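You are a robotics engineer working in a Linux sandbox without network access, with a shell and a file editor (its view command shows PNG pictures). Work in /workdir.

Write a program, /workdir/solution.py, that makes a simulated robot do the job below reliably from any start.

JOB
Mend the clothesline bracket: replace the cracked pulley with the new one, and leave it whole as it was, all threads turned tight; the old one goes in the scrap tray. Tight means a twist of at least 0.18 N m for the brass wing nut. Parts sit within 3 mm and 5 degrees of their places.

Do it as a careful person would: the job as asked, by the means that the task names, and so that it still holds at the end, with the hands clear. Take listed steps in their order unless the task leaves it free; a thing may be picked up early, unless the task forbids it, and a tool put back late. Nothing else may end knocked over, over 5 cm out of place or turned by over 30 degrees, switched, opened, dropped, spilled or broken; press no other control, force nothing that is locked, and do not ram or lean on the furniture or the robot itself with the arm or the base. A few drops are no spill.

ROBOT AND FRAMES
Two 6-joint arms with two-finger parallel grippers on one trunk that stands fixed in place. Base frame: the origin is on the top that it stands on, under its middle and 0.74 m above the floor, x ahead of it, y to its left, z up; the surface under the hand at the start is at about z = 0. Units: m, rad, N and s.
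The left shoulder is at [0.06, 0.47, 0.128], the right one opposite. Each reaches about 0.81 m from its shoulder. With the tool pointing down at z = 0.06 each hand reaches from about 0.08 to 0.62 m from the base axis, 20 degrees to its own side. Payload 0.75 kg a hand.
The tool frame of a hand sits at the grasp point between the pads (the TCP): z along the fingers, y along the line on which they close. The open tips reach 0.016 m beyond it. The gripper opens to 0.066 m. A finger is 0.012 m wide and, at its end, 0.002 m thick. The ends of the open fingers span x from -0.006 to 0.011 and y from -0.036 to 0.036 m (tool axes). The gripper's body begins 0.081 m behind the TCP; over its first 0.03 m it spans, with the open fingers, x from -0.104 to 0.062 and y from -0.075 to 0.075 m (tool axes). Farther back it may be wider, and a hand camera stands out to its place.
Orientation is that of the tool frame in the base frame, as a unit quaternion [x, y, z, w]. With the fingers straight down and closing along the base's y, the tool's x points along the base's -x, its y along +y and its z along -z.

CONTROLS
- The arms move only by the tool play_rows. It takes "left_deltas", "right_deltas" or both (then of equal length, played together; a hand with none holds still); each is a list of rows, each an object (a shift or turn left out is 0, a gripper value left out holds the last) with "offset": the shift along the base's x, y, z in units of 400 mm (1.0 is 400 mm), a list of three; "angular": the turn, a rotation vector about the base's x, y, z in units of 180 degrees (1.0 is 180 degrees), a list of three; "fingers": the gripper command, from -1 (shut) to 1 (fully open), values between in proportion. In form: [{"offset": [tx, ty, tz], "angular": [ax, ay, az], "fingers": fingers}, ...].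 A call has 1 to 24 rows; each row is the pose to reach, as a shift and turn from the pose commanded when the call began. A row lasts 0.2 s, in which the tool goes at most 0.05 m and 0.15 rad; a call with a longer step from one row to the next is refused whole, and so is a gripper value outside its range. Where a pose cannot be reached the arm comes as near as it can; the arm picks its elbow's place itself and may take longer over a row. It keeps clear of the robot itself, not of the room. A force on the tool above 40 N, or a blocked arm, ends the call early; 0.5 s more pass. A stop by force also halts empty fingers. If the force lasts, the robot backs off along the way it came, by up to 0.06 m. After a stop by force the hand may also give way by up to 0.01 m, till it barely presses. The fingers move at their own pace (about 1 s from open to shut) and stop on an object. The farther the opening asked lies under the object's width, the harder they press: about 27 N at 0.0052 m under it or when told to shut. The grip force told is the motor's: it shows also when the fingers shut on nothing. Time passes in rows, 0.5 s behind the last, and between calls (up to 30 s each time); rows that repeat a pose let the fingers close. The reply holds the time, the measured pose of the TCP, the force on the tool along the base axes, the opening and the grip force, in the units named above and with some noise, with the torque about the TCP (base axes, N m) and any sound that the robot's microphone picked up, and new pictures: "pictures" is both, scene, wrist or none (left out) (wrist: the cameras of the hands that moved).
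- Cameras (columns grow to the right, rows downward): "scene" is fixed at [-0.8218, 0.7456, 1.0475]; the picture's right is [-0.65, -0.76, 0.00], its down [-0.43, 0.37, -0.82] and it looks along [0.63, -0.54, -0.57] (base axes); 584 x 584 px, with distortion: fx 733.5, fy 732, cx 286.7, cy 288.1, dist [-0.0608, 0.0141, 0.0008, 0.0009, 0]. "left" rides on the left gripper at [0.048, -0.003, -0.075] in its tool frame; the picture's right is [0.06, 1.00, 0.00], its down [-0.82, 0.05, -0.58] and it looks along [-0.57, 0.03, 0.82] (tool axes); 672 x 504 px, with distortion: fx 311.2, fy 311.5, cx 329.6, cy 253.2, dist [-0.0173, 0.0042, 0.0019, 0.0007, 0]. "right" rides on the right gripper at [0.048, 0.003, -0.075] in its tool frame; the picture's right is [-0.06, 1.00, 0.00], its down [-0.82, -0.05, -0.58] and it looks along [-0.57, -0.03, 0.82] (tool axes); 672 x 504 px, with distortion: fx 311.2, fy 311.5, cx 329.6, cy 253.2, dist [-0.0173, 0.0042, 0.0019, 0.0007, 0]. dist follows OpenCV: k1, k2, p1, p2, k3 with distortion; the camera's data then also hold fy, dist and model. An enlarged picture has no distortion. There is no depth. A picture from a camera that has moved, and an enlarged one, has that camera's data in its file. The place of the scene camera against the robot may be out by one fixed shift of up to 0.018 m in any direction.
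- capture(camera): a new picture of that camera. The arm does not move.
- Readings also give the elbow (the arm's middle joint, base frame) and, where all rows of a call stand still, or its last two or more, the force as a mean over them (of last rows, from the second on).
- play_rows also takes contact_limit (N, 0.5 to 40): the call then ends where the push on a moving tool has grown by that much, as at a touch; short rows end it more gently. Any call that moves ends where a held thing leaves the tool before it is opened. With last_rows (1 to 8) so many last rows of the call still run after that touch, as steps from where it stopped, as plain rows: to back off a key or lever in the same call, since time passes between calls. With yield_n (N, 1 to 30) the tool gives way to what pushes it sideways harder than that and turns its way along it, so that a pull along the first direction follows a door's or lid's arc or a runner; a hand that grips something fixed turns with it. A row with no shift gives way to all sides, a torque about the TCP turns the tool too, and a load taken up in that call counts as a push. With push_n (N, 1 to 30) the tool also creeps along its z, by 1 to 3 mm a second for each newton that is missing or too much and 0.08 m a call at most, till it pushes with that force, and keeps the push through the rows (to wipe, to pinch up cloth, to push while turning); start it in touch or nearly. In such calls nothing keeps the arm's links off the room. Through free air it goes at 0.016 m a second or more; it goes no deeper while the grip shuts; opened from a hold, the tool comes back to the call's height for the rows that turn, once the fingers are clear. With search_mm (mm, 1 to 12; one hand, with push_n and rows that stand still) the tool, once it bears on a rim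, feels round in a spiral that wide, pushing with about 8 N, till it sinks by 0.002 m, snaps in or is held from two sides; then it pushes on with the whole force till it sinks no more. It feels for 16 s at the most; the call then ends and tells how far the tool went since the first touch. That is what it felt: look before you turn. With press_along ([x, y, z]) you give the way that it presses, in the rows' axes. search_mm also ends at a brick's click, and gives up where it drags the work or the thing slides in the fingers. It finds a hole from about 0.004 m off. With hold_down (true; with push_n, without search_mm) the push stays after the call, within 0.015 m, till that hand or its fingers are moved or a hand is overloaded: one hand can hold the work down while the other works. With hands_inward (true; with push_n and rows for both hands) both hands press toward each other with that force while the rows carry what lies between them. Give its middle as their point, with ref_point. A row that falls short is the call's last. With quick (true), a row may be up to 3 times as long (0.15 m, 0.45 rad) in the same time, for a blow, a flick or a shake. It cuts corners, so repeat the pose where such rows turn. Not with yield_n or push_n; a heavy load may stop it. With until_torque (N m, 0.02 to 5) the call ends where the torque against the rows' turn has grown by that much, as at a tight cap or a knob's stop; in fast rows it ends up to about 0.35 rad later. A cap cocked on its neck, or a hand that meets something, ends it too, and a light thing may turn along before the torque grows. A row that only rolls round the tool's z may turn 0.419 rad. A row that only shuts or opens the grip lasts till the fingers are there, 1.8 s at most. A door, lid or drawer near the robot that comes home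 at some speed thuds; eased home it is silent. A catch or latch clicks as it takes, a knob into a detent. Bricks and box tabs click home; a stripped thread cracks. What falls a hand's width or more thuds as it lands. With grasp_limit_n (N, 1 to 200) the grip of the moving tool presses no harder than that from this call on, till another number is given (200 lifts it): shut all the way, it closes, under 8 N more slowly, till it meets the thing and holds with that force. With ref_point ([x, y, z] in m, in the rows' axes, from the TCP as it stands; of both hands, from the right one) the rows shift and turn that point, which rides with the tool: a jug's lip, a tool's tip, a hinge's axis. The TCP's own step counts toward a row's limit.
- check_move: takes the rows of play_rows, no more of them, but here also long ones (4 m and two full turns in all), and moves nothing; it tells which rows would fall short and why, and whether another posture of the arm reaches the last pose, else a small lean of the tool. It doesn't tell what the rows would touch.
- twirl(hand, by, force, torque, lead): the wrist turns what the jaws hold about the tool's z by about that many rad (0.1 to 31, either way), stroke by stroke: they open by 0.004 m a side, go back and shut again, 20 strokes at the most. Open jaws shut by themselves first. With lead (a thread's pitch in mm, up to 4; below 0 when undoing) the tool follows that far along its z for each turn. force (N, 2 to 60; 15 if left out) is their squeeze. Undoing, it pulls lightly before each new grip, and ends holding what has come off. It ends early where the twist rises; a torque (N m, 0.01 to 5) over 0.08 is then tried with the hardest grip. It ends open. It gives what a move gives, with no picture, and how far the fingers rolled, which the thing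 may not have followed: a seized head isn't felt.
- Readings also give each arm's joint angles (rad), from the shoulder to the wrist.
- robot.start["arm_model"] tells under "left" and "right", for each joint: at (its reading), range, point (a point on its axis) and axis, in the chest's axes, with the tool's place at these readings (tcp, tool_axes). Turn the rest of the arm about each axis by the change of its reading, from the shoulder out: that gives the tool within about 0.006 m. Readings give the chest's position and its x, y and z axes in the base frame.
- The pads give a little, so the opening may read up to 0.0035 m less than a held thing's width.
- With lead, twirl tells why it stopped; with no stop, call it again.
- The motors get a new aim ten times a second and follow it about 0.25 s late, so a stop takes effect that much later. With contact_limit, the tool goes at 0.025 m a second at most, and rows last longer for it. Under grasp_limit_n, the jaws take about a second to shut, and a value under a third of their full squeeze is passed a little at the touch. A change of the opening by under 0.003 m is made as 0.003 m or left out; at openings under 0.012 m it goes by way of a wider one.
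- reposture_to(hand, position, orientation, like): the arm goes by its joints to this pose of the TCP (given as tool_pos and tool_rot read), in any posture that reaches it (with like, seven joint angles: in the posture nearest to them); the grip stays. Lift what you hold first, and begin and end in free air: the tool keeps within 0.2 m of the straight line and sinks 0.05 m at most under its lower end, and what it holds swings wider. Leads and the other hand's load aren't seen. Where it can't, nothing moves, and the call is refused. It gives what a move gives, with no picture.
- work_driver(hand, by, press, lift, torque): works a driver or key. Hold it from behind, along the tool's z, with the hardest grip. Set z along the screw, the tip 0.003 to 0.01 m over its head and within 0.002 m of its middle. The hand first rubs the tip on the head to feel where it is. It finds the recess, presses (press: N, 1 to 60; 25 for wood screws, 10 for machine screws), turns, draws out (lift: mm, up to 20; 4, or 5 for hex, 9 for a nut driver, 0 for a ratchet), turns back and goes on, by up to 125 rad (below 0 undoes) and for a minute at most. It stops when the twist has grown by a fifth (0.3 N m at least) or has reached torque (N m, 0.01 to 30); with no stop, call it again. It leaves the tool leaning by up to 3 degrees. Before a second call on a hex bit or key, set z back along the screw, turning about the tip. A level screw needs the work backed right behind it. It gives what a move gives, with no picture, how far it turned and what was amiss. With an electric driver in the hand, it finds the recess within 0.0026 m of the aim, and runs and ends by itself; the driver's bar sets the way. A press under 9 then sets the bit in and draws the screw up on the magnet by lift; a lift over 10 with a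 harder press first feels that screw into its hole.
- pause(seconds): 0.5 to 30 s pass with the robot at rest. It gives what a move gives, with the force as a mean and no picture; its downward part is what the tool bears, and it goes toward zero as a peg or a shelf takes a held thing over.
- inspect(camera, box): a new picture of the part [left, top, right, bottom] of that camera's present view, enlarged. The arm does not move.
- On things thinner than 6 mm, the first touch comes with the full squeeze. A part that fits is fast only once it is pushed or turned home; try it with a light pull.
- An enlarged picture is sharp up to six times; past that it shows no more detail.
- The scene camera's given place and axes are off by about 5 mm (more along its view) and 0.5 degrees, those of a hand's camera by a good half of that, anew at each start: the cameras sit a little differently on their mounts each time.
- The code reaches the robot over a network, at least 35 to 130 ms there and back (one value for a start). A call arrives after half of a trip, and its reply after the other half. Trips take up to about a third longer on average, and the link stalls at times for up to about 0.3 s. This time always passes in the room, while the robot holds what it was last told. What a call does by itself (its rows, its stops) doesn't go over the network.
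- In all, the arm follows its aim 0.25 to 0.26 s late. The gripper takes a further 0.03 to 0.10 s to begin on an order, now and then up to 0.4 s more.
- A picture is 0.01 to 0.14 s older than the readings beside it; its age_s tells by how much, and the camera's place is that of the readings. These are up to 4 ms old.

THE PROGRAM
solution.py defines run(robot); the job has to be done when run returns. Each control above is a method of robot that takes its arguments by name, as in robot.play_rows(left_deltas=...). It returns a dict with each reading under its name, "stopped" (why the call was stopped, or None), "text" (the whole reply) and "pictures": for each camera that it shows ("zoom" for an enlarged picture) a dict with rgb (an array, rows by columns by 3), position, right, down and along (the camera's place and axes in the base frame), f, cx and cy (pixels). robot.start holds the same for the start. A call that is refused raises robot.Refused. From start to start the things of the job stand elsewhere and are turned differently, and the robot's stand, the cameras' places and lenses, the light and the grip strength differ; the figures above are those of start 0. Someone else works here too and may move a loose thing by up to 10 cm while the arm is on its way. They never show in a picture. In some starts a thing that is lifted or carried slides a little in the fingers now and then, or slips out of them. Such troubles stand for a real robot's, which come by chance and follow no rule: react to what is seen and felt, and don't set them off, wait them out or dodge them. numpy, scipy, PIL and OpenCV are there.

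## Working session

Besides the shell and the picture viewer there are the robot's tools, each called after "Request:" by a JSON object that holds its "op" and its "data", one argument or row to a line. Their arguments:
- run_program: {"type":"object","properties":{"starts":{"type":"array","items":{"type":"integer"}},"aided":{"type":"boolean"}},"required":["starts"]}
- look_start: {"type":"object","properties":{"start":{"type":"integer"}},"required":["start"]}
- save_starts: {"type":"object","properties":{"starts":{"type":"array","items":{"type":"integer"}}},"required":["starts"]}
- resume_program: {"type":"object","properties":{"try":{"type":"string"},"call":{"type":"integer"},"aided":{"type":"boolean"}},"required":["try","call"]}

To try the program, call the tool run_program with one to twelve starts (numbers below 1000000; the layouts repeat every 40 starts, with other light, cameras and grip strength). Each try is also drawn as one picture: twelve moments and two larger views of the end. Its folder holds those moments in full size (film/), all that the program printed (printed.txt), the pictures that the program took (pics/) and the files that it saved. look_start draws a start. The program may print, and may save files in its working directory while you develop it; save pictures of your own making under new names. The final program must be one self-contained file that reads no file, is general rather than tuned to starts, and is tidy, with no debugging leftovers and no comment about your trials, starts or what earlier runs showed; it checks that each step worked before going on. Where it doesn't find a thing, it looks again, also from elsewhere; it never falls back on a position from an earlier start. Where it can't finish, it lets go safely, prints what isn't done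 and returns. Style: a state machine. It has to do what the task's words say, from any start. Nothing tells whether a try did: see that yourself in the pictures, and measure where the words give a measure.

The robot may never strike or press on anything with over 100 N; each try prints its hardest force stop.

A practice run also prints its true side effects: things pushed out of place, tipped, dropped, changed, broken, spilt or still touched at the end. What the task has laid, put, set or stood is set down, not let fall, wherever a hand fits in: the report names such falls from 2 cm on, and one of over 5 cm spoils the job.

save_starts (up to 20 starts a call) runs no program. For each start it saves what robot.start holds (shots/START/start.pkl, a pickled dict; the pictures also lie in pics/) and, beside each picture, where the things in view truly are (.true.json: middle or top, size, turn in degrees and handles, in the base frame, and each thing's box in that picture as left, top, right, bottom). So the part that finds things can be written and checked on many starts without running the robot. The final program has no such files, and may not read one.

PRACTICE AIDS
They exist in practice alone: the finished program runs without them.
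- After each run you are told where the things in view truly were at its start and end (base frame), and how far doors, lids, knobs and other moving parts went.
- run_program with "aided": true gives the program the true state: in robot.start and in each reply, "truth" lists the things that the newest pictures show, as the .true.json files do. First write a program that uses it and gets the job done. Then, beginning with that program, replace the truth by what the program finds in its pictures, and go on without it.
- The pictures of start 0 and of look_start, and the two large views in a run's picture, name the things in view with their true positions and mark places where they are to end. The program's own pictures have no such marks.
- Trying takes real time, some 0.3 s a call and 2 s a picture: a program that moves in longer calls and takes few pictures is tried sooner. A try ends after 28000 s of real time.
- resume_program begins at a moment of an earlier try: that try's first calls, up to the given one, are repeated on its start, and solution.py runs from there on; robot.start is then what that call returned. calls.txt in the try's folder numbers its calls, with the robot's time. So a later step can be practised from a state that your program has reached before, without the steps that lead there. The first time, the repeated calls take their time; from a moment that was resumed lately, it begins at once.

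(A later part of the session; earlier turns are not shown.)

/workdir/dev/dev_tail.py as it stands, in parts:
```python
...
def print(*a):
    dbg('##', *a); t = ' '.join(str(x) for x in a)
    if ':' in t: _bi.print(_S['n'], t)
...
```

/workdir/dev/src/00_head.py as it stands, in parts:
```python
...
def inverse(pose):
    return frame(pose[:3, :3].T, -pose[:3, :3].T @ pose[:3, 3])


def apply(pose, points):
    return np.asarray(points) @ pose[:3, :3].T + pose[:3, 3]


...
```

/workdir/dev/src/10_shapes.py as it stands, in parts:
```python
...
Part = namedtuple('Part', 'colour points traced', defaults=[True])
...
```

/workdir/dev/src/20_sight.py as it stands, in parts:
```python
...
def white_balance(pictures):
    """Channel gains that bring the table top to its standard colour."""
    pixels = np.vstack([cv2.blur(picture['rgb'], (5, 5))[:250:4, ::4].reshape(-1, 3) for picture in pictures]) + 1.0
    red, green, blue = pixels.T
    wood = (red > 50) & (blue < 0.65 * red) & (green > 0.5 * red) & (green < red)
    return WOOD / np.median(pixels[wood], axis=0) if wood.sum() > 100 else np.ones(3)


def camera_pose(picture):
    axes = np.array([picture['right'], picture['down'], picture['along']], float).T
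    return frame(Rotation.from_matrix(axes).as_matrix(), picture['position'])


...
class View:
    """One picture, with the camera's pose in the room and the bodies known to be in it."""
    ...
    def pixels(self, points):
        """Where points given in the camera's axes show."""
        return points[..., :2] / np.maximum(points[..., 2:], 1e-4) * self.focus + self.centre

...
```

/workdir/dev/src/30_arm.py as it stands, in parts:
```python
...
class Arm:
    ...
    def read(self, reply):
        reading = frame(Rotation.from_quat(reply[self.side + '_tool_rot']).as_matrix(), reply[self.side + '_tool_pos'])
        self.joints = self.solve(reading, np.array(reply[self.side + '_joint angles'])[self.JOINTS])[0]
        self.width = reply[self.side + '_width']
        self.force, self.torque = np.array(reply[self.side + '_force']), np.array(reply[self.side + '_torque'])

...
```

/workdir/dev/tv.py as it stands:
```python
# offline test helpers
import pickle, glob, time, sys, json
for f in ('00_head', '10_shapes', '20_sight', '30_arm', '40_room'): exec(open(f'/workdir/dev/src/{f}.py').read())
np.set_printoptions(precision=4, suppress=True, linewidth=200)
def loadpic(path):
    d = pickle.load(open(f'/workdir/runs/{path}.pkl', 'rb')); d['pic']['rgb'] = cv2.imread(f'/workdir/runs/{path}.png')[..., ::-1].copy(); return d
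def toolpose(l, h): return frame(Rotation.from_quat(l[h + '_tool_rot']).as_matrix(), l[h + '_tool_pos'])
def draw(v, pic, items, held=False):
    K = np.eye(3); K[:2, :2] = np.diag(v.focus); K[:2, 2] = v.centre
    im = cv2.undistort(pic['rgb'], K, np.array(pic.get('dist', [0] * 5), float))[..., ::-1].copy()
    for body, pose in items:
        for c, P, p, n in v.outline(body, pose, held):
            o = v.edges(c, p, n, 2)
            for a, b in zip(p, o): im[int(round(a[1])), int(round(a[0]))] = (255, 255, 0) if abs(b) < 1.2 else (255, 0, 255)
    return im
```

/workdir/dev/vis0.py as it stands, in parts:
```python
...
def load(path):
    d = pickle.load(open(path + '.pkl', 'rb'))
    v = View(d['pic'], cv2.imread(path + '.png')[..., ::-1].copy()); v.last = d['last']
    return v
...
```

```bash
cd /workdir/dev; cat src/60_job.py
```

```text
# ---------------------------------------------------------------- the job

class Job:
    """The state machine.  Each state is a method that returns the next state."""

    # Where a hand looks from, at a height that clears everything: x, distance to its own side, yaw, lean.
    LOOKOUTS = [(0.34, 0.2, 0, 0), (0.27, 0.17, 0, 0), (0.19, 0.17, 0, 0), (0.11, 0.17, 0, 0),
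                (0.06, 0.2, 1.57, 0), (0.06, 0.2, 3.07, 0), (0.03, 0.2, 3.07, -0.3)]
    HIGH = 0.3
    TIGHT = 0.4         # twist above the free-running reading, well over the 0.18 N m asked for

    def __init__(self, robot):
        self.robot = robot
        self.arms = [Arm(robot, 'left'), Arm(robot, 'right')]
        self.room = Room(self.arms)
        self.plan = Planner(self.room)
        self.thing = None           # what the present state works on
        self.troubles = Counter()
        self.idle_twist = {arm: [] for arm in self.arms}
        self.checked = False

    def run(self):
        state = self.survey
        for _ in range(150):
            try:
                state = state()
            except (Trouble, self.robot.Refused) as trouble:
                print(f'{state.__name__}: {trouble}')
                self.troubles[state.__name__, self.thing] += 1
                state = self.recover if max(self.troubles.values()) <= 8 else None
            if state is None:
                break
        self.finish()

    # ---- states

    def survey(self):
        """Align the cameras, then find the bracket, the tray, the new pulley and the free table."""
        room, views = self.room, []
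        for arm in self.arms:
            arm.play(arm.line(arm.aim, arm.must_reach(self.home(arm), None), 0.04), 0.066)
        for arm in self.arms:
            shots = [arm.capture()]
            shift = -0.03 * self.troubles['survey', None]
            for x, y, yaw, lean in self.LOOKOUTS + [(0.15, 0.25, 1.57, 0), (0.25, 0.4, 0, 0)]:
                pose = hand_down(x + shift * (x > 0.1), y * arm.outward, self.HIGH, -yaw * arm.outward, lean)
                arm.play(arm.line(arm.aim, arm.must_reach(pose, None), 0.04))
                if len(shots) <= len(self.LOOKOUTS):
                    shots.append(arm.capture())
            arm.gains = white_balance(shots[:5])
            if not any(arm.align_camera(shot) for shot in shots):
                raise Trouble(f'the {arm.side} camera does not show its fingers')
            views += [arm.view(shot) for shot in shots]
        if room.bracket is None and not room.find_bracket(views):
            raise Trouble('the bracket is not in sight')
        for thing in (room.tray, room.new):
            room.search(views, thing)
        room.map_table(views)
        return self.decide

    def decide(self):
        """Choose the next step from where the things are."""
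        room = self.room
        to_open = room.old.place == 'seat' or room.new.place != 'seat'
        steps = [(self.find, thing, thing.place is None) for thing in reversed(room.things)]
        steps += [(self.unscrew, nut, to_open and nut.place == 'seat') for nut in room.nuts]
        steps += [(self.lay_aside, room.bar, to_open and room.bar.place == 'seat'),
                  (self.scrap, room.old, room.old.place != 'tray'),
                  (self.mount, room.new, room.new.place != 'seat'),
                  (self.mount, room.bar, room.bar.place != 'seat')]
        for nut in room.nuts:
            steps += [(self.start_nut, nut, nut.place != 'seat'), (self.tighten, nut, not nut.tight)]
        for state, self.thing, due in steps + [(self.inspect, None, not self.checked)]:
            if due:
                print(state.__name__, self.thing.name if self.thing else '')
                return state
        return None

    def find(self):
        """Look round for a thing that is not where it was, nearest places first."""
        room, thing = self.room, self.thing
        last = room.bracket if thing.pose is None else thing.pose
        points = [(x, y) for x in (-0.04, 0.07, 0.18, 0.29, 0.37) for y in np.arange(-0.36, 0.37, 0.18)]
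        for point in [last[:2, 3]] + sorted(points, key=lambda point: apart(at(*point), last)):
            view = self.look_at(at(*point), 0.2 + 0.02 * (self.troubles['find', thing] % 3))
            if view and (thing.pose is not None and room.follow(view, thing) or room.search([view], thing)):
                self.classify(thing)
                return self.decide
        raise Trouble(f'the {thing.name} is not in sight')

    def unscrew(self):
        nut = self.thing
        work = self.begin_strokes(nut, self.arms)
        arm = work.arm
        for _ in range(40):
            self.grip_nut(work, nut, 1)
            arm.twist(nut.pose[:3, 3], np.pi / 2 - self.phase(work), 0.0005)
            nut.pose, nut.tight = arm.pose @ nut.in_hand, False
            height = arm.pose[2, 3]
            arm.shift(0.01 * UP)
            if arm.pose[2, 3] - height > 0.0045:
                self.lift(arm, nut, UP, 0.03)
                self.set_aside(arm, nut)
                return self.decide
            arm.shift(-0.01 * UP)
            arm.fingers(NUT.opening)
        raise Trouble('the wing nut does not come off')

    def lay_aside(self):
        arm = self.pick(self.thing, [])
        if arm:
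            self.set_aside(arm, self.thing)
        return self.decide

    def scrap(self):
        """Put the cracked pulley in the tray."""
        room, old = self.room, self.thing
        goals = self.plan.tray_spots()
        if not goals or goals[0][0] > 6 and not self.troubles['free_tray', room.tray]:
            self.thing = room.tray
            return self.free_tray
        arm = self.pick(old, goals)
        for _ in range(4 if arm else 0):
            move = self.plan.put(arm, old, old.in_hand, self.plan.tray_spots())
            if move is NO_MOVE or move.cost > 40:
                self.set_aside(arm, old, self.arms)
                break
            before = room.tray.pose
            self.travel(arm, shifted(move.pose, UP * (HOVER + 0.02)))
            view = self.look(arm)
            if not room.follow(view, room.tray) and not room.search([view], room.tray):
                self.set_aside(arm, old)
                room.tray.place = None
                break
            if apart(before, room.tray.pose) < 0.004 and abs(yaw_from(before, room.tray.pose)) < 0.1:
                self.set_down(arm, old, move.pose @ old.in_hand)
                break
        else:
            if arm:
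                raise Trouble('the scrap tray does not stay in its place')
        return self.decide

    def free_tray(self):
        """Draw the tray a little way out from under the bracket."""
        room, tray = self.room, self.thing
        self.troubles['free_tray', tray] += 1
        start, options = tray.pose, []
        for way, length in itertools.product(angles(12), (0.012, 0.024, 0.036)):
            tray.pose = shifted(start, length * at(yaw=way)[:3, 0])
            goals = self.plan.tray_spots()
            if goals and room.distances(apply(tray.pose, TRAY.points)[None], [tray]).min() > 0.006:
                options.append((goals[0][0] + 60 * length, tray.pose[:3, 3] - start[:3, 3]))
        tray.pose = start
        for _, shift in sorted(options, key=lambda option: option[0])[:4]:
            move = min((self.plan.drag(arm, tray, shift) for arm in self.arms), key=lambda move: move.cost)
            if move is not NO_MOVE:
                if not self.close_on(move, tray):
                    self.troubles['free_tray', tray] -= 1
                    return self.decide
                move.arm.settle(shifted(move.arm.pose, shift), 0.003)
                tray.pose = move.arm.pose @ tray.in_hand
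                self.release(move.arm, tray, 'table')
                return self.decide
        raise Trouble('the scrap tray cannot be drawn into the open')

    def mount(self):
        """Put the new pulley on its axle, or the bar on its studs."""
        room, thing = self.room, self.thing
        goals = [(0, room.seat_of(thing))]
        arm = self.pick(thing, goals)
        if arm:
            move = self.plan.put(arm, thing, thing.in_hand, goals)
            if move is NO_MOVE:
                self.set_aside(arm, thing, self.arms)
            else:
                self.thread(arm, thing, move.pose, 0.027 if thing is room.new else 0.0245, 0.0, 8)
                self.release(arm, thing, 'seat')
        return self.decide

    def start_nut(self):
        """Put a wing nut on its stud and give it the first half turn."""
        room, nut = self.room, self.thing
        seat = room.seat_of(nut)
        arm = self.pick(nut, [(0, seat @ at(yaw=yaw)) for yaw in angles(2, np.pi)])
        if arm:
            work = self.plan.strokes(nut, [arm])
            if work is NO_MOVE:
                self.set_aside(arm, nut, self.arms)
                return self.decide
            pose = seat @ inverse(nut.in_hand)
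            self.thread(arm, nut, spun(pose, seat[:3, 3], yaw_from(pose, work.pose) + np.pi / 2), 0.0145, 0.006, 5)
            arm.twist(seat[:3, 3], -np.pi, -0.0005, push_n=3, press_along=[0, 0, -1])
            self.release(arm, nut, 'seat')
        return self.decide

    def tighten(self):
        nut = self.thing
        work = self.begin_strokes(nut, self.arms)
        arm = work.arm
        for _ in range(40):
            self.grip_nut(work, nut, -1)
            tight = self.drive(work, nut)
            nut.pose = arm.pose @ nut.in_hand
            if tight:
                self.release(arm, nut, 'seat')
                if self.offset(nut)[2] > 0.0025:
                    raise Trouble('the wing nut binds above the bar')
                nut.tight = True
                return self.decide
            arm.fingers(NUT.opening)
        raise Trouble('the wing nut does not come tight')

    def inspect(self):
        """See once more that everything is where it belongs."""
        room = self.room
        for thing in room.nuts + [room.bar, room.tray, room.old]:
            view = self.look_at(thing.pose, thing.pose[2, 3] + 0.13, thing)
            if view and not room.follow(view, thing):
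                thing.place = None
            elif view:
                self.classify(thing)
        self.checked = all(thing.place == 'seat' for thing in room.nuts + [room.bar]) and room.old.place == 'tray'
        return self.decide

    def recover(self):
        """Get both hands free and clear, and forget the place of what was dropped."""
        for arm in self.arms:
            thing = arm.load
            if thing and abs(arm.width - thing.kind.width) < 0.005 and self.room.measure_hold(arm.view(), thing):
                self.thing = thing
                arm.shift(0.03 * UP)
                self.set_aside(arm, thing)
                continue
            if thing:
                thing.pose, thing.place = arm.pose @ thing.in_hand, None
            arm.let_go(0.066 if arm.width > 0.005 else 0.03)
            if arm.pose[2, 3] < 0.15:
                arm.shift(0.05 * UP)
        return self.survey if not self.room.free.any() else self.decide

    def finish(self):
        room = self.room
        for arm in self.arms:
            try:
                if arm.load:
                    self.set_aside(arm, arm.load)
                if room.free.any():
                    self.travel(arm, self.home(arm))
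            except (Trouble, self.robot.Refused) as trouble:
                print(f'finish: {trouble}')
        undone = [f'the {thing.name} is not in its place' for thing in room.nuts + [room.bar, room.new] if thing.place != 'seat']
        undone += ['a wing nut is not tight' for nut in room.nuts if not nut.tight]
        undone += ['the cracked pulley is not in the scrap tray'] * (room.old.place != 'tray')
        print('Not done: ' + '; '.join(undone) if undone else 'Done: the bracket is mended.')

    # ---- steps that the states share

    def home(self, arm):
        return hand_down(0.25, 0.4 * arm.outward, self.HIGH)

    def travel(self, arm, pose, opening=None):
        """Take the hand to the pose, with the other one out of the way."""
        for other in self.arms:
            if other is not arm and apart(other.pose, self.home(other)) > 0.05:
                self.fly(other, self.home(other), None)
        self.fly(arm, pose, opening)

    def fly(self, arm, pose, opening):
        for stop in self.plan.route(arm, pose):
            if abs(stop - arm.aim).max() > 0.003:
                arm.play(arm.line(arm.aim, stop, 0.03), opening)
        if opening and abs(arm.width - opening) > 0.002:
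            arm.fingers(opening)

    def look(self, arm, thing=None):
        view = arm.view()
        self.room.align(view, [thing])
        self.room.furnish(view)
        return view

    def look_at(self, pose, height, thing=None):
        """A view from above the pose, or None if no hand gets there."""
        hand = hand_points(0.066)
        options = [Move(0.1 * abs(wrap(yaw)) + 2 * abs(lean) + 0.5 * apart(arm.pose, pose), arm,
                        hand_down(*pose[:2, 3], 0, yaw, lean) @ at(z=-height), UP * 0.1)
                   for arm in self.arms for yaw in angles(8) for lean in (0, -0.4, 0.4)]
        move = self.plan.best(options, lambda move: apply(move.pose, hand), [])
        if move is NO_MOVE:
            return None
        self.travel(move.arm, move.pose, 0.066)
        return self.look(move.arm, thing)

    def refind(self, arm, thing):
        """Look for the thing under the hand.  Gives how far it is from where it was thought to be."""
        view = self.look(arm, thing)
        before = thing.pose
        if not self.room.follow(view, thing) and (thing.place == 'seat' or not self.room.search([view], thing)):
            thing.place = None
            raise Trouble(f'the {thing.name} is not where it was')
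        return apart(before, thing.pose) + 0.02 * abs(yaw_from(before, thing.pose))

    def close_on(self, move, thing):
        """Bring the fingers round the thing by sight and shut them.  Gives False if it has moved."""
        arm = move.arm
        grasp = inverse(thing.pose) @ move.pose
        self.travel(arm, shifted(move.pose, move.way * HOVER), thing.kind.opening)
        if self.refind(arm, thing) > 0.008:
            return False
        arm.settle(shifted(thing.pose @ grasp, move.way * (thing.kind.height + 0.008)), 0.002)
        if self.refind(arm, thing) > 0.008:
            arm.shift(move.way * 0.05)
            return False
        for _ in range(3):
            arm.settle(thing.pose @ grasp)
            self.refind(arm, thing)
            if np.linalg.norm(gap(thing.pose @ grasp, arm.pose)[:3]) < 0.002:
                break
        self.shut(arm, thing)
        return True

    @staticmethod
    def shut(arm, thing):
        thing.in_hand = inverse(arm.pose) @ thing.pose
        arm.fingers(0.0)
        if not -0.0045 < arm.width - thing.kind.width < 0.003:
            raise Trouble(f'the fingers missed the {thing.name} (opening {arm.width:.4f})')

    def lift(self, arm, thing, way, length):
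        arm.load, thing.place, thing.tight = thing, 'hand', False
        height = arm.pose[2, 3]
        arm.shift(way * length, 0.006)
        if arm.pose[2, 3] - height < way[2] * length - 0.015:
            raise Trouble(f'the {thing.name} does not come free')
        self.check_hold(arm, arm.view())

    def check_hold(self, arm, view):
        if not self.room.measure_hold(view, arm.load):
            raise Trouble(f'the {arm.load.name} does not show in the fingers')

    def pick(self, thing, goals):
        """Pick the thing up, if possible with a hand that can go on to a goal.  Gives that arm or None."""
        move = self.plan.transfer(thing, goals)
        if move is NO_MOVE:
            raise Trouble(f'no hand can get at the {thing.name}')
        if not self.close_on(move, thing):
            return None
        self.lift(move.arm, thing, move.way, 0.05)
        return move.arm

    def set_aside(self, arm, thing, arms=None):
        """Lay the held thing on a free part of the table that the given arms reach."""
        move = self.plan.put(arm, thing, thing.in_hand, self.plan.spots(thing, arm.pose, arms or [arm]))
        if move is NO_MOVE:
            raise Trouble(f'there is no room for the {thing.name}')
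        goal = move.pose @ thing.in_hand
        self.travel(arm, shifted(move.pose, UP * 0.05))
        self.set_down(arm, thing, goal)

    def set_down(self, arm, thing, goal):
        self.check_hold(arm, self.look(arm))
        for height in (0.034, 0.01):
            arm.settle(shifted(goal, UP * height) @ inverse(thing.in_hand), 0.002)
        for _ in range(4):
            height = arm.pose[2, 3]
            arm.press(3, 5)
            if height - arm.pose[2, 3] < 0.002:
                break
        self.release(arm, thing, 'table')

    def thread(self, arm, thing, pose, length, rest, force):
        """Lower the held thing over a pin of that length, till it is rest above its seat."""
        room = self.room
        goal = inverse(room.bracket) @ pose @ thing.in_hand
        self.travel(arm, shifted(pose, UP * (length + 0.03)))
        for _ in range(4):
            self.check_hold(arm, self.look(arm))
            for _ in range(4):
                arm.settle(shifted(room.bracket @ goal, UP * (length + 0.007)) @ inverse(thing.in_hand), 0.0008)
                self.check_hold(arm, self.look(arm))
                if apart(arm.pose @ thing.in_hand, room.bracket @ goal) < 0.0012:
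                    break
            for _ in range(2):
                arm.press(force, search_mm=5)
                self.check_hold(arm, self.look(arm))
                thing.pose = arm.pose @ thing.in_hand
                offset = self.offset(thing)
                if np.hypot(*offset[:2]) < 0.003 and offset[2] < rest + 0.003 and tilt_of(thing.pose) < 0.2:
                    return
            arm.shift(UP * (length + 0.015 - offset[2]), 0.006)
        raise Trouble(f'the {thing.name} does not go on')

    def release(self, arm, thing, place):
        """Open the fingers, rise, and see where the thing has stayed."""
        thing.pose, thing.place = arm.pose @ thing.in_hand, place
        arm.let_go(thing.kind.opening)
        arm.shift(UP * 0.055)
        self.refind(arm, thing)
        self.classify(thing)

    def offset(self, thing):
        return thing.pose[:3, 3] - self.room.seat_of(thing)[:3, 3]

    def classify(self, thing):
        """Tell from a thing's pose whether it is on its seat, in the tray or just lying there."""
        room = self.room
        if thing is room.tray:
            thing.place = 'table'
            return
        offset, in_tray = self.offset(thing), (inverse(room.tray.pose) @ thing.pose)[:3, 3]
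        if np.hypot(*offset[:2]) < 0.003 and -0.004 < offset[2] < (0.01 if thing.kind is NUT else 0.003):
            thing.place = 'seat'
        elif thing is room.old and (abs(in_tray) < [0.032, 0.028, 0.012]).all():
            thing.place = 'tray'
        else:
            thing.place = 'table'

    def begin_strokes(self, nut, arms):
        work = self.plan.strokes(nut, arms)
        if work is NO_MOVE:
            raise Trouble('no hand can work the wing nut')
        self.travel(work.arm, shifted(work.pose, UP * HOVER), NUT.opening)
        self.refind(work.arm, nut)
        return work

    @staticmethod
    def phase(work):
        """How far the hand is turned from the middle of its stroke."""
        return yaw_from(work.pose, work.arm.where(work.arm.aim))

    def grip_nut(self, work, nut, sense):
        """Take the nut by its hub, along its wings, early in a stroke of that sense."""
        arm = work.arm
        for attempt in range(5):
            start = sense * max(wrap(sense * yaw_from(work.pose, nut.pose) + 0.25, np.pi) - 0.25, -np.pi / 2 - 0.08)
            pose = hand_down(*nut.pose[:3, 3] + 0.0075 * UP, yaw_of(work.pose) + np.pi + start) @ at(-0.0012, 0, -0.012)
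            error, roll = gap(pose, arm.pose)[:3], start - self.phase(work)
            if attempt and np.linalg.norm(error) < 0.0018 and abs(roll) < 0.2:
                break
            if abs(roll) > 0.3:
                arm.roll(roll)
            arm.settle(shifted(pose, UP * 0.026 * (error[2] < -0.04)))
            self.refind(arm, nut)
        self.shut(arm, nut)

    def drive(self, work, nut):
        """Screw the nut down to the end of the stroke.  Gives whether it has come tight."""
        arm, pivot, idle = work.arm, nut.pose[:3, 3], self.idle_twist[work.arm]
        for _ in range(8):
            left = np.pi / 2 + self.phase(work)
            if left < 0.1:
                break
            if arm.twist(pivot, -left, -0.0005 * left / np.pi, until_torque=0.1):
                idle.append(arm.torque[2])
                break
            for _ in range(min(int((np.pi / 2 + self.phase(work)) / 0.06), 16)):
                arm.twist(pivot, -0.06)
                if arm.torque[2] > (np.median(idle[-5:]) if idle else 0.15) + self.TIGHT:
                    return True
        return False


def run(robot):
    Job(robot).run()
```

```bash
cd /workdir; python3 dev/mont.py pics/v.png 2 1 runs/020_start0/v0040_follow_FAIL.jpg runs/020_start0/v0050_follow_FAIL.jpg runs/020_start0/v0058_follow.jpg runs/020_start0/v0040_align.jpg; cat dev/mont.py
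```

```text
import sys, cv2, numpy as np
# usage: mont.py out cols scale files...
out, cols, sc = sys.argv[1], int(sys.argv[2]), float(sys.argv[3])
ims = []
for f in sys.argv[4:]:
    im = cv2.imread(f)
    if im is None: continue
    k = min(672 / im.shape[1], 504 / im.shape[0]) * sc
    im = cv2.resize(im, None, fx=k, fy=k, interpolation=cv2.INTER_AREA)
    c = np.zeros((int(504 * sc) + 1, int(672 * sc) + 1, 3), np.uint8); c[:im.shape[0], :im.shape[1]] = im[:c.shape[0], :c.shape[1]]
    cv2.putText(c, '/'.join(f.split('/')[-2:])[-34:], (3, c.shape[0] - 5), 0, 0.45, (0, 255, 255), 1)
    ims.append(c)
while len(ims) % cols: ims.append(np.zeros_like(ims[0]))
cv2.imwrite(out, np.vstack([np.hstack(ims[i:i + cols]) for i in range(0, len(ims), cols)]))
```

View /workdir/pics/v.png

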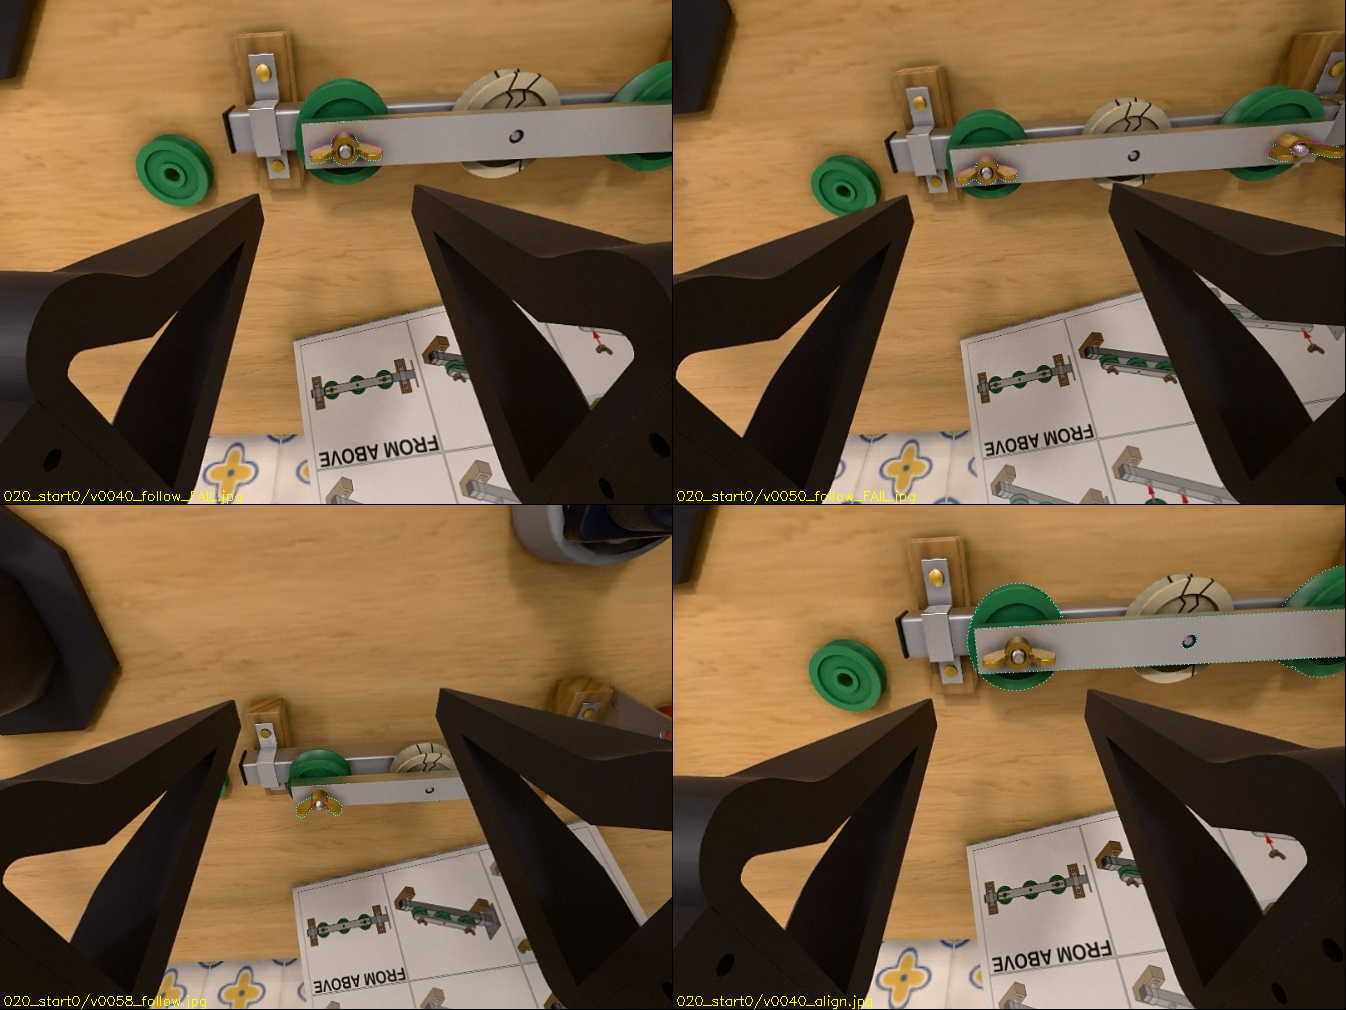

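```bash
cd /workdir/dev; cat >> tv.py <<'EOF'
def loadfail(path):
    d = pickle.load(open(f'/workdir/runs/{path}.pkl', 'rb')); v = View(d['pic'], d['gains']); v.pose, v.tool = d['pose'], d['tool']
    P = lambda b: [Part(*p) for p in b]
    v.below = [(P(b), w) for b, w in d['below']]; v.above = [(P(b), w) for b, w in d['above']]; v.pic = d['pic']
    return v, P(d['body']), d['where'], d['held'], d
def undist(v, pic, gains=np.ones(3)):
    K = np.eye(3); K[:2, :2] = np.diag(v.focus); K[:2, 2] = v.centre
    return np.clip(cv2.undistort(np.ascontiguousarray(pic['rgb']), K, np.array(pic.get('dist', [0] * 5), float)) * gains, 0, 255).astype(np.uint8)
def crop(im, c, r=60, k=4):
    p = np.pad(im, [(r, r), (r, r)] + [(0, 0)] * (im.ndim - 2)); x, y = np.clip(np.round(c).astype(int), 0, [im.shape[1], im.shape[0]])
    return cv2.resize(p[y:y + 2 * r, x:x + 2 * r], None, fx=k, fy=k, interpolation=cv2.INTER_NEAREST)
EOF
cat > t3.py <<'EOF'
exec(open('tv.py').read())
rows = []
for n in ('v0040_follow_FAIL', 'v0050_follow_FAIL'):
    v, body, pose, held, d = loadfail('020_start0/' + n)
    c = v.pixels(apply(inverse(v.pose) @ pose, [0, 0, 0.01]))
    im = undist(v, v.pic, d['gains']); print(d['gains'])
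    f = np.clip(v.field['brass'] * 3 + 128, 0, 255).astype(np.uint8)
    rows.append(np.hstack([crop(im[..., ::-1], c, 55), crop(np.dstack([f] * 3), c, 55), crop(np.dstack([v.shows['brass'] * np.uint8(255)] * 3), c, 55)]))
    x, y = c.round().astype(int)
    print(im[y + 2, x - 44:x + 44:3].tolist()); print(im[y - 25:y + 25:2, x - 25].tolist())
cv2.imwrite('../pics/v.png', np.vstack(rows))
EOF
python3 t3.py
```

```text
[1.0112 1.0227 1.    ]
[[22, 79, 42], [35, 70, 43], [134, 124, 116], [134, 116, 93], [176, 143, 88], [177, 143, 87], [178, 144, 87], [175, 143, 85], [180, 146, 89], [165, 128, 68], [124, 88, 29], [79, 52, 7], [108, 80, 26], [59, 41, 22], [137, 126, 117], [134, 125, 120], [137, 127, 117], [68, 50, 21], [106, 80, 24], [83, 55, 6], [100, 64, 6], [116, 74, 6], [118, 81, 27], [155, 120, 55], [149, 117, 56], [152, 117, 52], [152, 116, 47], [128, 92, 27], [134, 123, 110], [134, 125, 119]]
[[156, 141, 124], [157, 142, 124], [156, 139, 125], [154, 140, 122], [150, 136, 119], [145, 130, 116], [139, 126, 112], [130, 117, 104], [119, 106, 94], [111, 100, 90], [110, 96, 79], [162, 137, 96], [181, 147, 94], [180, 145, 88], [173, 139, 80], [174, 140, 70], [176, 140, 55], [150, 112, 28], [147, 113, 41], [125, 105, 78], [119, 110, 100], [71, 81, 64], [13, 48, 19], [15, 53, 23], [22, 60, 29]]
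[1.0112 1.0227 1.    ]
[[109, 101, 94], [49, 34, 18], [48, 35, 11], [32, 68, 35], [119, 123, 105], [139, 112, 64], [153, 119, 59], [155, 122, 62], [148, 116, 56], [159, 123, 60], [106, 69, 9], [78, 51, 2], [82, 56, 4], [54, 30, 3], [157, 146, 135], [144, 136, 130], [113, 100, 86], [82, 59, 10], [101, 72, 16], [84, 55, 7], [100, 63, 2], [172, 137, 70], [161, 127, 60], [155, 121, 49], [116, 80, 8], [119, 95, 60], [127, 118, 109], [132, 123, 115], [141, 131, 124], [146, 138, 128]]
[[78, 92, 66], [155, 147, 130], [154, 141, 127], [153, 141, 127], [151, 138, 124], [150, 137, 124], [149, 136, 124], [141, 128, 117], [131, 118, 107], [122, 111, 101], [116, 106, 96], [112, 97, 81], [155, 127, 85], [160, 125, 67], [150, 117, 56], [145, 108, 38], [146, 108, 27], [142, 107, 30], [124, 99, 58], [114, 114, 99], [42, 50, 20], [86, 68, 32], [84, 56, 20], [92, 61, 24], [101, 69, 31]]
```

View /workdir/pics/v.png

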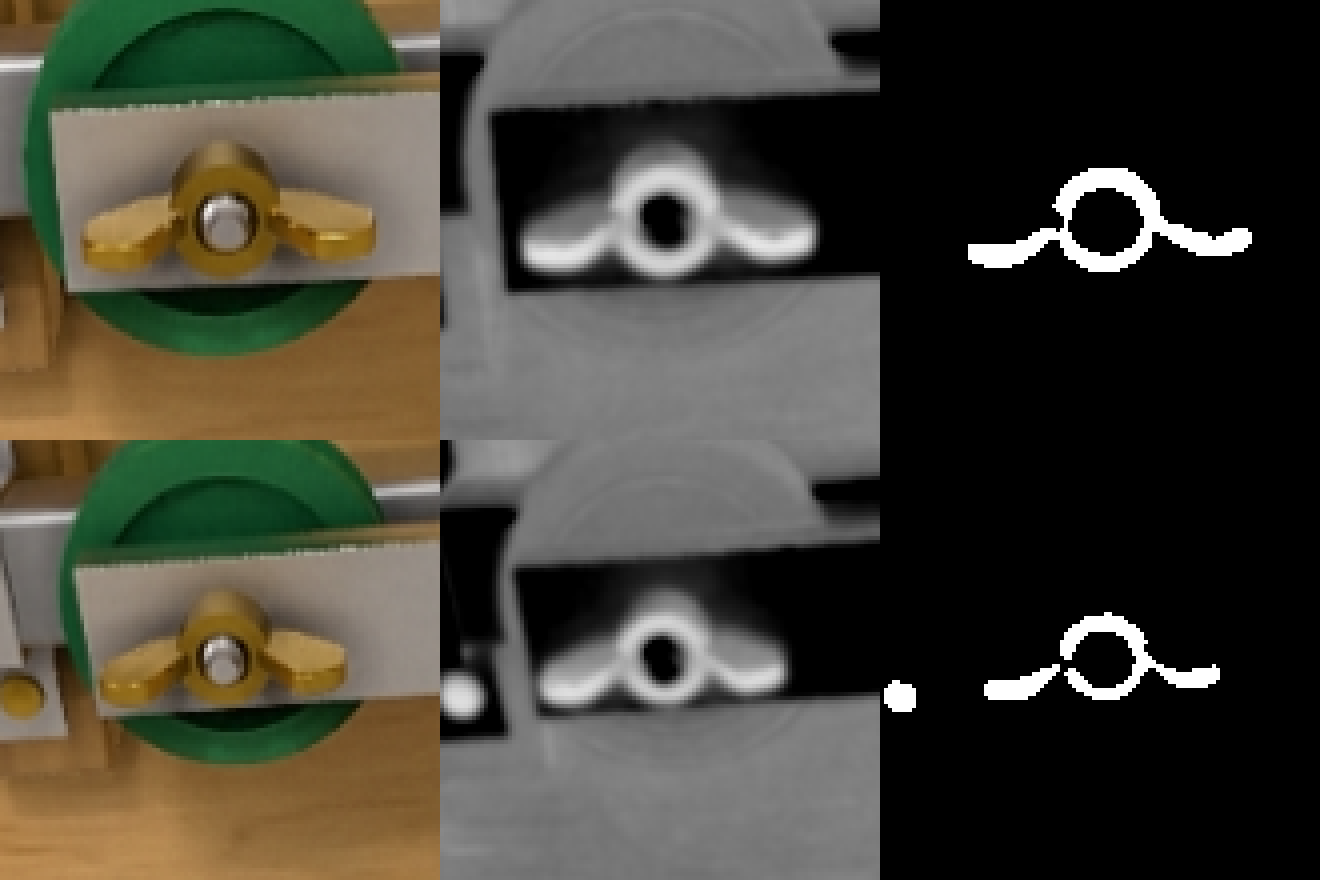

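```bash
cd /workdir; for d in 009_start0 010* 012* 013* 014* 015* 016* 017* 018* 019_start30; do for e in runs/$d; do echo $e: $(ls $e/*.pkl 2>/dev/null | xargs -n1 basename 2>/dev/null | sed 's/.pkl//' | tr '\n' ' '); done; done; python3 - <<'EOF'
import pickle
d = pickle.load(open('/workdir/runs/009_start0/paa.pkl','rb')); print(d.keys()); print({k:v for k,v in d['pic'].items() if k!='rgb'})
for k in d:
    if k!='pic': print(k, str(d[k])[:1500])
EOF
```

```text
runs/009_start0: log paa pab pah paz pba pbb pbh pbz s0 s1 s2 s3 u0 u1 u2
runs/010_start0: log
runs/012_start0: b6 b7 b8 log
runs/013_start0: log n0 n1 n2 n3
runs/014_start0: log n0 n1 n2 n3
runs/015_start0:
runs/016_start0: log
runs/017_start0: log
runs/018_start0: h0 h1 log pole side0 side1 side2
runs/019_start30: left_0 left_1 left_2 left_3 left_4 left_5 left_6 left_p log nside nsidez right_0 right_1 right_2 right_3 right_4 right_5 right_6 right_p
dict_keys(['pic', 'truth', 'last'])
{'position': array([ 0.2862, -0.316 ,  0.108 ]), 'right': array([-0.9972,  0.05  ,  0.0551]), 'down': array([0.0723, 0.8248, 0.5607]), 'along': array([-0.0173,  0.5632, -0.8262]), 'f': 311.2, 'cx': 329.6, 'cy': 253.2, 'fy': 311.5, 'dist': array([-0.0173,  0.0042,  0.0019,  0.0007,  0.    ]), 'model': 'radial', 'age_s': 0.099}
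truth [{'name': 'pulley', 'centre': [0.195, -0.015, 0.068], 'size': [0.056, 0.056, 0.018], 'yaw': -90.0, 'tilt': 0, 'foot_top_z': [0.059, 0.077]}, {'name': 'pulley', 'centre': [0.234, -0.332, 0.009], 'size': [0.056, 0.056, 0.018], 'yaw': -114.0, 'tilt': 0, 'foot_top_z': [0.0, 0.018]}, {'name': 'pulley', 'centre': [0.195, -0.195, 0.068], 'size': [0.056, 0.056, 0.018], 'yaw': -90.0, 'tilt': 0, 'foot_top_z': [0.059, 0.077]}, {'name': 'keeper bar', 'centre': [0.195, -0.105, 0.083], 'size': [0.224, 0.024, 0.01], 'yaw': -90.0, 'tilt': 0, 'foot_top_z': [0.078, 0.088]}, {'name': 'brass wing nut', 'centre': [0.195, -0.015, 0.099], 'size': [0.036, 0.014, 0.021], 'yaw': -90.0, 'tilt': 0, 'foot_top_z': [0.088, 0.109]}, {'name': 'brass wing nut', 'centre': [0.29, -0.263, 0.011], 'size': [0.036, 0.014, 0.021], 'yaw': 68.0, 'tilt': 0, 'foot_top_z': [0.0, 0.021]}, {'name': 'cracked pulley', 'centre': [0.195, -0.105, 0.068], 'size': [0.056, 0.056, 0.018], 'yaw': -90.0, 'tilt': 0, 'foot_top_z': [0.059, 0.077]}, {'name': 'scrap tray', 'top': [0.23, 0.195, 0.004], 'size': [0.108, 0.098], 'yaw': -86.0}, {'name': 'leaflet', 'centre': [0.492, -0.034, 0.133], 'size': [0.42, 0.193, 0.265], 'yaw': -73.0, 'tilt': 0, 'foot_top_z': [0.0, 0.265]}, {'name': 'scrap tray', 'centre': [0.23, 0.195, 0.014], 'size': [0.12, 0.11, 0.028], 'yaw': -86.0, 'tilt': 0, 'foot_top_z': [0.0, 0.028]}]
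last {'stopped': None, 'text': "time: 259.0\nleft_tool_pos: [0.2488, 0.4018, 0.2865]\nleft_tool_rot: [0.0, 1.0, -0.009, 0.001]\nleft_force: [-0.5, -0.6, 0.4]\nleft_torque: [0.0, -0.01, 0.04]\nleft_width: 0.066\nleft_grip_force: 0.0\nleft_joint angles: [0.33, -0.506, 0.0, 1.852, 0.017, 1.787, 0.333]\nleft_elbow: [-0.0278, 0.5, 0.4191]\nright_tool_pos: [0.2854, -0.2701, 0.0329]\nright_tool_rot: [0.71, -0.703, -0.015, 0.024]\nright_force: [-0.5, 0.0, -3.5]\nright_torque: [0.07, -0.03, 0.04]\nright_width: 0.0396\nright_grip_force: 0.1\nright_joint angles: [0.709, 0.068, 0.0, 2.192, 0.033, 0.932, -0.892]\nright_elbow: [0.1209, -0.418, 0.423]\nright joints allow a turn about the tool's z of: [3.84, -2.094]\nchest position: [0.0001, 0.0001, 0.1282]\nchest axes: [[1.0, 0.0, 0.0], [0.0, 1.0, 0.0], [0.0, 0.0, 1.0]]", 'time': 259.0, 'left_tool_pos': [0.2488, 0.4018, 0.2865], 'left_tool_rot': [0.0, 1.0, -0.009, 0.001], 'left_force': [-0.5, -0.6, 0.4], 'left_torque': [0.0, -0.01, 0.04], 'left_width': 0.066, 'left_grip_force': 0.0, 'left_joint angles': [0.33, -0.506, 0.0, 1.852, 0.017, 1.787, 0.333], 'left_elbow': [-0.0278, 0.5, 0.4191], 'right_tool_pos': [0.2854, -0.2701, 0.0329], 'right_tool_rot': [0.71, -0.703, -0.015, 0.024], 'right_force': [-0.5, 0.0, -3.5], 'right_torque': [0.07, -0.03, 0.04], 'right_width': 0.0396, 'right_grip_force': 0.1, 'right_joint angles': [0.709, 0.068, 0.0, 2.192, 0.033, 0.932, -0.892], 'right_elbow': [0.1209, -0.418, 0.423], "right joints allow a turn about the t
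```

```bash
cd /workdir/dev; cat > t4.py <<'EOF'
exec(open('tv.py').read())
tiles = []
names = ['009_start0/' + n for n in 'paa pab pah paz pba pbb pbh u0 u1 u2 s0 s2'.split()] + ['013_start0/n0', '013_start0/n2', '019_start30/nside', '019_start30/nsidez', '019_start33/nside', '019_start33/nsidez']
for n in names:
    d = loadpic(n); pic = d['pic']; g = np.array([1.0112, 1.0227, 1.]) if 'start0' in n else white_balance([loadpic(n.split('/')[0] + '/right_%d' % k)['pic'] for k in range(4)])
    v = View(pic, g); v.pose = camera_pose(pic); im = undist(v, pic, g)
    nuts = [np.array(t['centre']) for t in d['truth'] or [] if t['name'] == 'brass wing nut']
    c = min(nuts, key=lambda p: np.linalg.norm(p - v.pose[:3, 3])); c = v.pixels(apply(inverse(v.pose), c))
    f = np.clip(v.field['brass'] * 3 + 128, 0, 255).astype(np.uint8)
    r = 80
    if n.endswith('z'): c = v.size / 2; r = 200
    a = np.hstack([cv2.resize(crop(x, c, r, 1), (250, 250), interpolation=cv2.INTER_AREA if r > 125 else cv2.INTER_LINEAR) for x in (im[..., ::-1], np.dstack([f] * 3))]); a = a.copy(); cv2.putText(a, n, (2, 12), 0, 0.4, (255, 255, 0)); tiles.append(a)
cv2.imwrite('../pics/v.png', np.vstack([np.hstack(tiles[i:i + 3]) for i in range(0, len(tiles), 3)]))
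EOF
python3 t4.py
```

```text
(no output)
```

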